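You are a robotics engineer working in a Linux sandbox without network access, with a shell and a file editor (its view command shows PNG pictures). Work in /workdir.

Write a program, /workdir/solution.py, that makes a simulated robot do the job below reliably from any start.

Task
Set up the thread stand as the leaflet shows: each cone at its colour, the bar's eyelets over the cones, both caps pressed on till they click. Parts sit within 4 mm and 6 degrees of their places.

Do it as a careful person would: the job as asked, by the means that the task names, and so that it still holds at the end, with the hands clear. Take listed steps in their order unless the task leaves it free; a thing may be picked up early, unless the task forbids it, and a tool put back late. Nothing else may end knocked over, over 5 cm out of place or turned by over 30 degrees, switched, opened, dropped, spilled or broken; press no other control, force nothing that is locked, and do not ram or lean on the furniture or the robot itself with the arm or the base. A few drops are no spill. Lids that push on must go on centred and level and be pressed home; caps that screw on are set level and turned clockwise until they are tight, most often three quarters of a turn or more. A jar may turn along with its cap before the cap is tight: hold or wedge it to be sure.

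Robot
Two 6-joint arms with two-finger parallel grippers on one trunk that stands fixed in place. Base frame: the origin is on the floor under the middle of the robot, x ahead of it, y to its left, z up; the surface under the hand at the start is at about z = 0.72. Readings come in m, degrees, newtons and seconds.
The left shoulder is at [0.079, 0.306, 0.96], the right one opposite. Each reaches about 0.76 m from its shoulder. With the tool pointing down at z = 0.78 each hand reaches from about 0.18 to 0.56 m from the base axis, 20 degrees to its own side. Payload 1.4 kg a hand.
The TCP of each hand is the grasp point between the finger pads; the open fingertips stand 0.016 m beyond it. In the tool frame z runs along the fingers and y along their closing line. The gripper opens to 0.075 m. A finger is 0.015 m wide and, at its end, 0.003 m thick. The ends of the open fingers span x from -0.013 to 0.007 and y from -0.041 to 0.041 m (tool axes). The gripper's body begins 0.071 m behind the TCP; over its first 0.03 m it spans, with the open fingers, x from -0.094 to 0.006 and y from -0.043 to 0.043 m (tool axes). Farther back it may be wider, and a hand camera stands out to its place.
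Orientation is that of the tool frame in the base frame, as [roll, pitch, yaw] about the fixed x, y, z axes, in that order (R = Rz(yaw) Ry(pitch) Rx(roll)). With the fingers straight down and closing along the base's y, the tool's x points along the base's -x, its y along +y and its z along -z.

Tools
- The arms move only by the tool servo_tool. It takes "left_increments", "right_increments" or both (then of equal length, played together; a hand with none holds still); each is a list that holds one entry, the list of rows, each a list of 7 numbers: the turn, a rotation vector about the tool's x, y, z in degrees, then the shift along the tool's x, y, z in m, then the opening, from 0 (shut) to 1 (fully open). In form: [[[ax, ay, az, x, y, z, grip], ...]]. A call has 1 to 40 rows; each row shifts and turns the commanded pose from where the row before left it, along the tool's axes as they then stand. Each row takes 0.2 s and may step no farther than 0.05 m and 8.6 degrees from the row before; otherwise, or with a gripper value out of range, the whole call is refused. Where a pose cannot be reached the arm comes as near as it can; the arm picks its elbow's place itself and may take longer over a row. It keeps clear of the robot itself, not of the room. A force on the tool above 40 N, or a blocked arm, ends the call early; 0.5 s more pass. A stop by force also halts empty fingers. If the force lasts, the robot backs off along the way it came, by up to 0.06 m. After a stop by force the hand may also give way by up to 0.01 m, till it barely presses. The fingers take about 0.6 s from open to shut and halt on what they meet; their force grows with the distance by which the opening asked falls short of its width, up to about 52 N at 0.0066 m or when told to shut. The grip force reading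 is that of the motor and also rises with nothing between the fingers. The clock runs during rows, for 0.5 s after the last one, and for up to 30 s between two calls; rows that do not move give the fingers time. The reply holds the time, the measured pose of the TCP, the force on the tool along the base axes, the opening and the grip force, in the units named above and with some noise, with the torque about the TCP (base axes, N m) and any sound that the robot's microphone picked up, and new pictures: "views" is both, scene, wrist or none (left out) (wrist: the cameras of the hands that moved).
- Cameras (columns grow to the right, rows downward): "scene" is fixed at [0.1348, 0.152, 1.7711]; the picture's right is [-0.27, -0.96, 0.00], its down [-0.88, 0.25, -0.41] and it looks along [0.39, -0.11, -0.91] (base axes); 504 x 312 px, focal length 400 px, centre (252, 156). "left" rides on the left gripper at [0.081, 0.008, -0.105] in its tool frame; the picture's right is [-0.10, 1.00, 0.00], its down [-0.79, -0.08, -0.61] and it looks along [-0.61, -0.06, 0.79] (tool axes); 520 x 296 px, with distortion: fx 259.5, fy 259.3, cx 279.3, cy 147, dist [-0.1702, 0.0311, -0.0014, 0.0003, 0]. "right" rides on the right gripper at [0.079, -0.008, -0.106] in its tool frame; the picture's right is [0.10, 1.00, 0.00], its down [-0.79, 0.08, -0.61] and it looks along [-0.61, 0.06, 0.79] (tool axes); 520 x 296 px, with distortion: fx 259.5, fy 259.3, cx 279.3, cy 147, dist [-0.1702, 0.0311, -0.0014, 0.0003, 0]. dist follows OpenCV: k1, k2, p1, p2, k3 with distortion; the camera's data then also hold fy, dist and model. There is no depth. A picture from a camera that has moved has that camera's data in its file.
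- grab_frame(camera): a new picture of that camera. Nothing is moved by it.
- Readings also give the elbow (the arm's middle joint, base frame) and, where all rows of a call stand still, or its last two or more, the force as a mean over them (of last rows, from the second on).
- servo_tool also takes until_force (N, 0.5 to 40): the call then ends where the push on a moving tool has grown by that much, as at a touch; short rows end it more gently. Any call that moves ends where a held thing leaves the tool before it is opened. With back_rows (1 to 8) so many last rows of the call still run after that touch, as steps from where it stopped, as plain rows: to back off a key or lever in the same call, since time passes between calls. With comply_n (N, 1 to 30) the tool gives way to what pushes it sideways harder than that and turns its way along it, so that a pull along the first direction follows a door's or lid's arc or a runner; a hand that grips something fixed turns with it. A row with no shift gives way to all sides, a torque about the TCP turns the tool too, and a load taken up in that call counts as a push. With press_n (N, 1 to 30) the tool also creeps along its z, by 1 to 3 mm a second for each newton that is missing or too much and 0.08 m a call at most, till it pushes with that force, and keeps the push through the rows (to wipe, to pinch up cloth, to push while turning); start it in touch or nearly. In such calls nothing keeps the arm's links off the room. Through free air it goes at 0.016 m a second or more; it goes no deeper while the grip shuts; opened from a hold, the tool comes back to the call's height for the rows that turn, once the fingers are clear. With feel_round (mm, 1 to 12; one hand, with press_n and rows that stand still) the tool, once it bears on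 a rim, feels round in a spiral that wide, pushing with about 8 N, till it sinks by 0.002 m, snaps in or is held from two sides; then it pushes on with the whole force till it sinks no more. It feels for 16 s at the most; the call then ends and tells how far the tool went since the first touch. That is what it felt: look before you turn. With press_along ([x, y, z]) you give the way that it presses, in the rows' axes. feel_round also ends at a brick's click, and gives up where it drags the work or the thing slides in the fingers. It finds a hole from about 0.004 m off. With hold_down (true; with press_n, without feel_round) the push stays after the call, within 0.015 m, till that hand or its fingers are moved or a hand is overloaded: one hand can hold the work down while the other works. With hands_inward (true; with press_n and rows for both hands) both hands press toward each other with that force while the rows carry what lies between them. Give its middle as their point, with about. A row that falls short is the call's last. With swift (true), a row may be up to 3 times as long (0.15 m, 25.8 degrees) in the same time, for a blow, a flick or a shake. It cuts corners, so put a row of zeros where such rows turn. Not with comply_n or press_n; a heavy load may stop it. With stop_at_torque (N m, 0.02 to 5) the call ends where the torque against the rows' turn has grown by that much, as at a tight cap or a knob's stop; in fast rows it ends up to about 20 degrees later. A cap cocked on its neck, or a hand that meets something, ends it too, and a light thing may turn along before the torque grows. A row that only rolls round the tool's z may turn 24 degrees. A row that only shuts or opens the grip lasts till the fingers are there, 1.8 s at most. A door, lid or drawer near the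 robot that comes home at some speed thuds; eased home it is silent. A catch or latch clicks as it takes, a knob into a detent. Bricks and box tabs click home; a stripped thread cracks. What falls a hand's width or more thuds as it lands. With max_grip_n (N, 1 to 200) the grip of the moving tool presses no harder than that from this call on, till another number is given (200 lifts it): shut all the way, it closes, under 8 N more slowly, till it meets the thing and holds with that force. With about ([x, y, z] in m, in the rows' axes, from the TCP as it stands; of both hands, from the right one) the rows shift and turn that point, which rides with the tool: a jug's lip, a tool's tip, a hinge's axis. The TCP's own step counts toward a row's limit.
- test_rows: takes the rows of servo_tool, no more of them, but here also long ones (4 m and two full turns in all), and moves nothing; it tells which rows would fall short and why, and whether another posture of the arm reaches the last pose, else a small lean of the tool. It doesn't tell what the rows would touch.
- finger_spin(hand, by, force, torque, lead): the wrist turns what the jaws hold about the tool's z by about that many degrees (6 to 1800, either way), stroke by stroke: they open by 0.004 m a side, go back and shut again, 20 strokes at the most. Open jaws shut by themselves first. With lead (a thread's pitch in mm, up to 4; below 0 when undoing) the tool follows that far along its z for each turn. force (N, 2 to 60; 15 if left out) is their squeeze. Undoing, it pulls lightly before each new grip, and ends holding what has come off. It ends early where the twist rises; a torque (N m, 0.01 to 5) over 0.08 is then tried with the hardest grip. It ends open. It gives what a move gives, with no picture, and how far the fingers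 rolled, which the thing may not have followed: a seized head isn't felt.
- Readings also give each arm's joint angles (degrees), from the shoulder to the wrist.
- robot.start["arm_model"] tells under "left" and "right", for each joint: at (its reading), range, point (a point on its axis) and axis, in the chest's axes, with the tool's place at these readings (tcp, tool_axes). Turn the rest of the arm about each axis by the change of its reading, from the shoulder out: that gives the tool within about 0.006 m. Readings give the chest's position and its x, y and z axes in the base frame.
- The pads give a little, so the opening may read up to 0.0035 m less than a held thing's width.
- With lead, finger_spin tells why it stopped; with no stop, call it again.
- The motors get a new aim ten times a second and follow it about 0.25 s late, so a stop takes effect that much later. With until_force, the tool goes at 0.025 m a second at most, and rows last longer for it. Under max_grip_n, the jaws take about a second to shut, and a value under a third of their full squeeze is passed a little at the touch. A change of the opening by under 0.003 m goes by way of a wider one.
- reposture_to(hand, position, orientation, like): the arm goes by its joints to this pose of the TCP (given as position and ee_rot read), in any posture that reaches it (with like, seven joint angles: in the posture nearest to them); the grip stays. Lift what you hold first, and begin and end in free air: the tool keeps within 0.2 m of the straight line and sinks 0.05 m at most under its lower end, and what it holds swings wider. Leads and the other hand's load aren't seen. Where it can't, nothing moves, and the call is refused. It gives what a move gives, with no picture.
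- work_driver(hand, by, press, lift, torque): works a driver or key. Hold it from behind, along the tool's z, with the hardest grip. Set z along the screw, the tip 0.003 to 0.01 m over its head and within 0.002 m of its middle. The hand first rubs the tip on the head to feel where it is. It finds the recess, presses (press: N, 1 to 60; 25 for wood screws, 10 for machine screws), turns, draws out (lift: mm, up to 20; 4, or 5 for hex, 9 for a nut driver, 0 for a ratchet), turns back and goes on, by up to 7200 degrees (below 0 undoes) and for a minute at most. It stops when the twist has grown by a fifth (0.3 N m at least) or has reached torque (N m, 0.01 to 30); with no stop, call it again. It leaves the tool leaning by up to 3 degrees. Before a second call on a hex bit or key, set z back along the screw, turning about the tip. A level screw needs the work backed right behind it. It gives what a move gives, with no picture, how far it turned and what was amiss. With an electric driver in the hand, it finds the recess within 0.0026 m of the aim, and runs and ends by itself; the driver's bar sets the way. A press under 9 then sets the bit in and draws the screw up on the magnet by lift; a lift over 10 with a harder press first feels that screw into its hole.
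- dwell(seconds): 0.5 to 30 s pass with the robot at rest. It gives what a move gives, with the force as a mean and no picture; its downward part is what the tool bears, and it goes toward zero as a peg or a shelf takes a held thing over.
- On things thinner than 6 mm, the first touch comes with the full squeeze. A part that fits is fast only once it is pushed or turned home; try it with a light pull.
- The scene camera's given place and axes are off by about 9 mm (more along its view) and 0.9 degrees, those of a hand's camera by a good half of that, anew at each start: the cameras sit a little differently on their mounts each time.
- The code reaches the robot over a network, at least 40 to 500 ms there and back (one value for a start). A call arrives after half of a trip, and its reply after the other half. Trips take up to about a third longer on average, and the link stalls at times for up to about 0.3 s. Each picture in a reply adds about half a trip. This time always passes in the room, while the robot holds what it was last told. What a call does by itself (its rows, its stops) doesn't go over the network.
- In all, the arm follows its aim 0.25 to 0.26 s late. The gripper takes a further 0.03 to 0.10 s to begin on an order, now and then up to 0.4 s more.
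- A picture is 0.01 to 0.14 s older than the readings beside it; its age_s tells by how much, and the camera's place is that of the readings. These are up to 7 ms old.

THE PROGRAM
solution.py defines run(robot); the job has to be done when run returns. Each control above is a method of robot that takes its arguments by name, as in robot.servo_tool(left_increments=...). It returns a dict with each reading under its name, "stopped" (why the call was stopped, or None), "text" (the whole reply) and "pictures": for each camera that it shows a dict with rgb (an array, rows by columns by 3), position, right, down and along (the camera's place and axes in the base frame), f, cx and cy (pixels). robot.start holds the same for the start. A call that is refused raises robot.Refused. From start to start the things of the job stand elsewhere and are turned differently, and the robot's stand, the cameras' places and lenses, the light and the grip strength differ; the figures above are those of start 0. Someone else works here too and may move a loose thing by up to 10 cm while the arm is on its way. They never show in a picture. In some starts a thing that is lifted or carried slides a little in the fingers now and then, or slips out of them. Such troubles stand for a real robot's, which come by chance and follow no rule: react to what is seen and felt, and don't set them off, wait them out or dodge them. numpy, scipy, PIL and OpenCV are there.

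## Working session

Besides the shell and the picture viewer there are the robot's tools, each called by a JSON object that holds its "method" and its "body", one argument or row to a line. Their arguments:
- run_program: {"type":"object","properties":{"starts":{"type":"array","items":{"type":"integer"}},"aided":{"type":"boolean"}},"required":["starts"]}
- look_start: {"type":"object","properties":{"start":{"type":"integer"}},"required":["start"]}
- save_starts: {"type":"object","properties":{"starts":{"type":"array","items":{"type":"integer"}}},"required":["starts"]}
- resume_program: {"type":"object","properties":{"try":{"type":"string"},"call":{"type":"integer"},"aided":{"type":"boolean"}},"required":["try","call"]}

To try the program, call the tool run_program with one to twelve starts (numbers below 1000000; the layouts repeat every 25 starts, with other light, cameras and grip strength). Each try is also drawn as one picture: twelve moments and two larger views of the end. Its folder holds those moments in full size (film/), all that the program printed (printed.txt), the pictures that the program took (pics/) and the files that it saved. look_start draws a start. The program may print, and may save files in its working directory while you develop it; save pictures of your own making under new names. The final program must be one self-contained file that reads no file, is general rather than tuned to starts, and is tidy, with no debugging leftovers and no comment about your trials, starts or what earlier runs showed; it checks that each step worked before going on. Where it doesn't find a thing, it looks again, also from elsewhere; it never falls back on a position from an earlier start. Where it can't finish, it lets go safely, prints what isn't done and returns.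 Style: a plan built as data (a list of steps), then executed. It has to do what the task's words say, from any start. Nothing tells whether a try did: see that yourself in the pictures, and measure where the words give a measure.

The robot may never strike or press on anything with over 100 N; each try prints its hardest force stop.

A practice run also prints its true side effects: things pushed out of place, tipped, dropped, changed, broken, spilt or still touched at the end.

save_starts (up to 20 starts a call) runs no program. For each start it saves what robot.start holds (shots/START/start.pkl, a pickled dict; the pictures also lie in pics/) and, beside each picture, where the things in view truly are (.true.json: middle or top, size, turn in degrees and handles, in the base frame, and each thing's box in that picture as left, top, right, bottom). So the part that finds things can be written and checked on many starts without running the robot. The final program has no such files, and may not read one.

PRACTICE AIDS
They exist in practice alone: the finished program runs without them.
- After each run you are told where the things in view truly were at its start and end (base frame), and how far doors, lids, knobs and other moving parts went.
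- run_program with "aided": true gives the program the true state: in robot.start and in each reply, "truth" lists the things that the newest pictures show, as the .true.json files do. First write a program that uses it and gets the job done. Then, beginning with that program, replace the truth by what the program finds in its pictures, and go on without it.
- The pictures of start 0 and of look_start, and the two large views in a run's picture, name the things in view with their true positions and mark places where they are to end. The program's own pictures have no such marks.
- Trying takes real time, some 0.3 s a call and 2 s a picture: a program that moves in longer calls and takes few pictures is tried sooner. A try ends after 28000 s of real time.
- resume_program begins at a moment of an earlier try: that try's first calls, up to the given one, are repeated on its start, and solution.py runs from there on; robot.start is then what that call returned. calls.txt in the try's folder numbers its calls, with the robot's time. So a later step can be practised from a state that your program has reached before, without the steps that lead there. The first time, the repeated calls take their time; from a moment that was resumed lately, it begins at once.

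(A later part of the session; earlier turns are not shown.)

View /workdir/v/b.png

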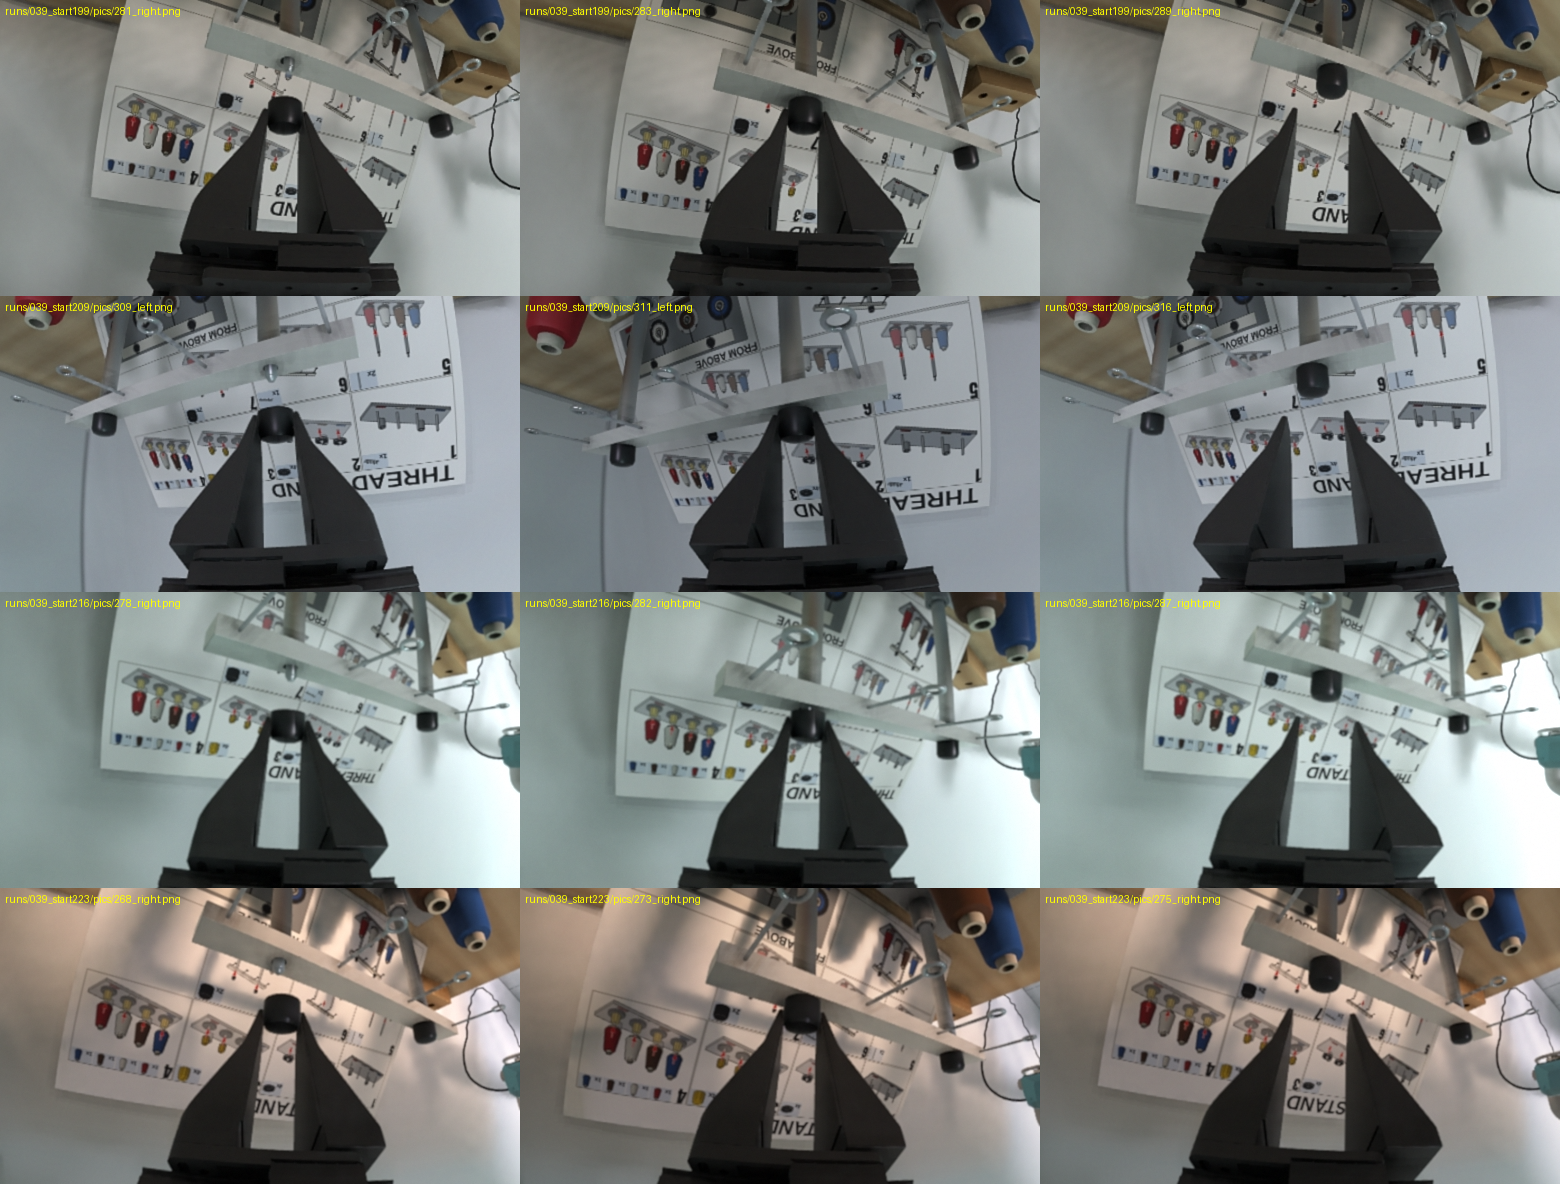

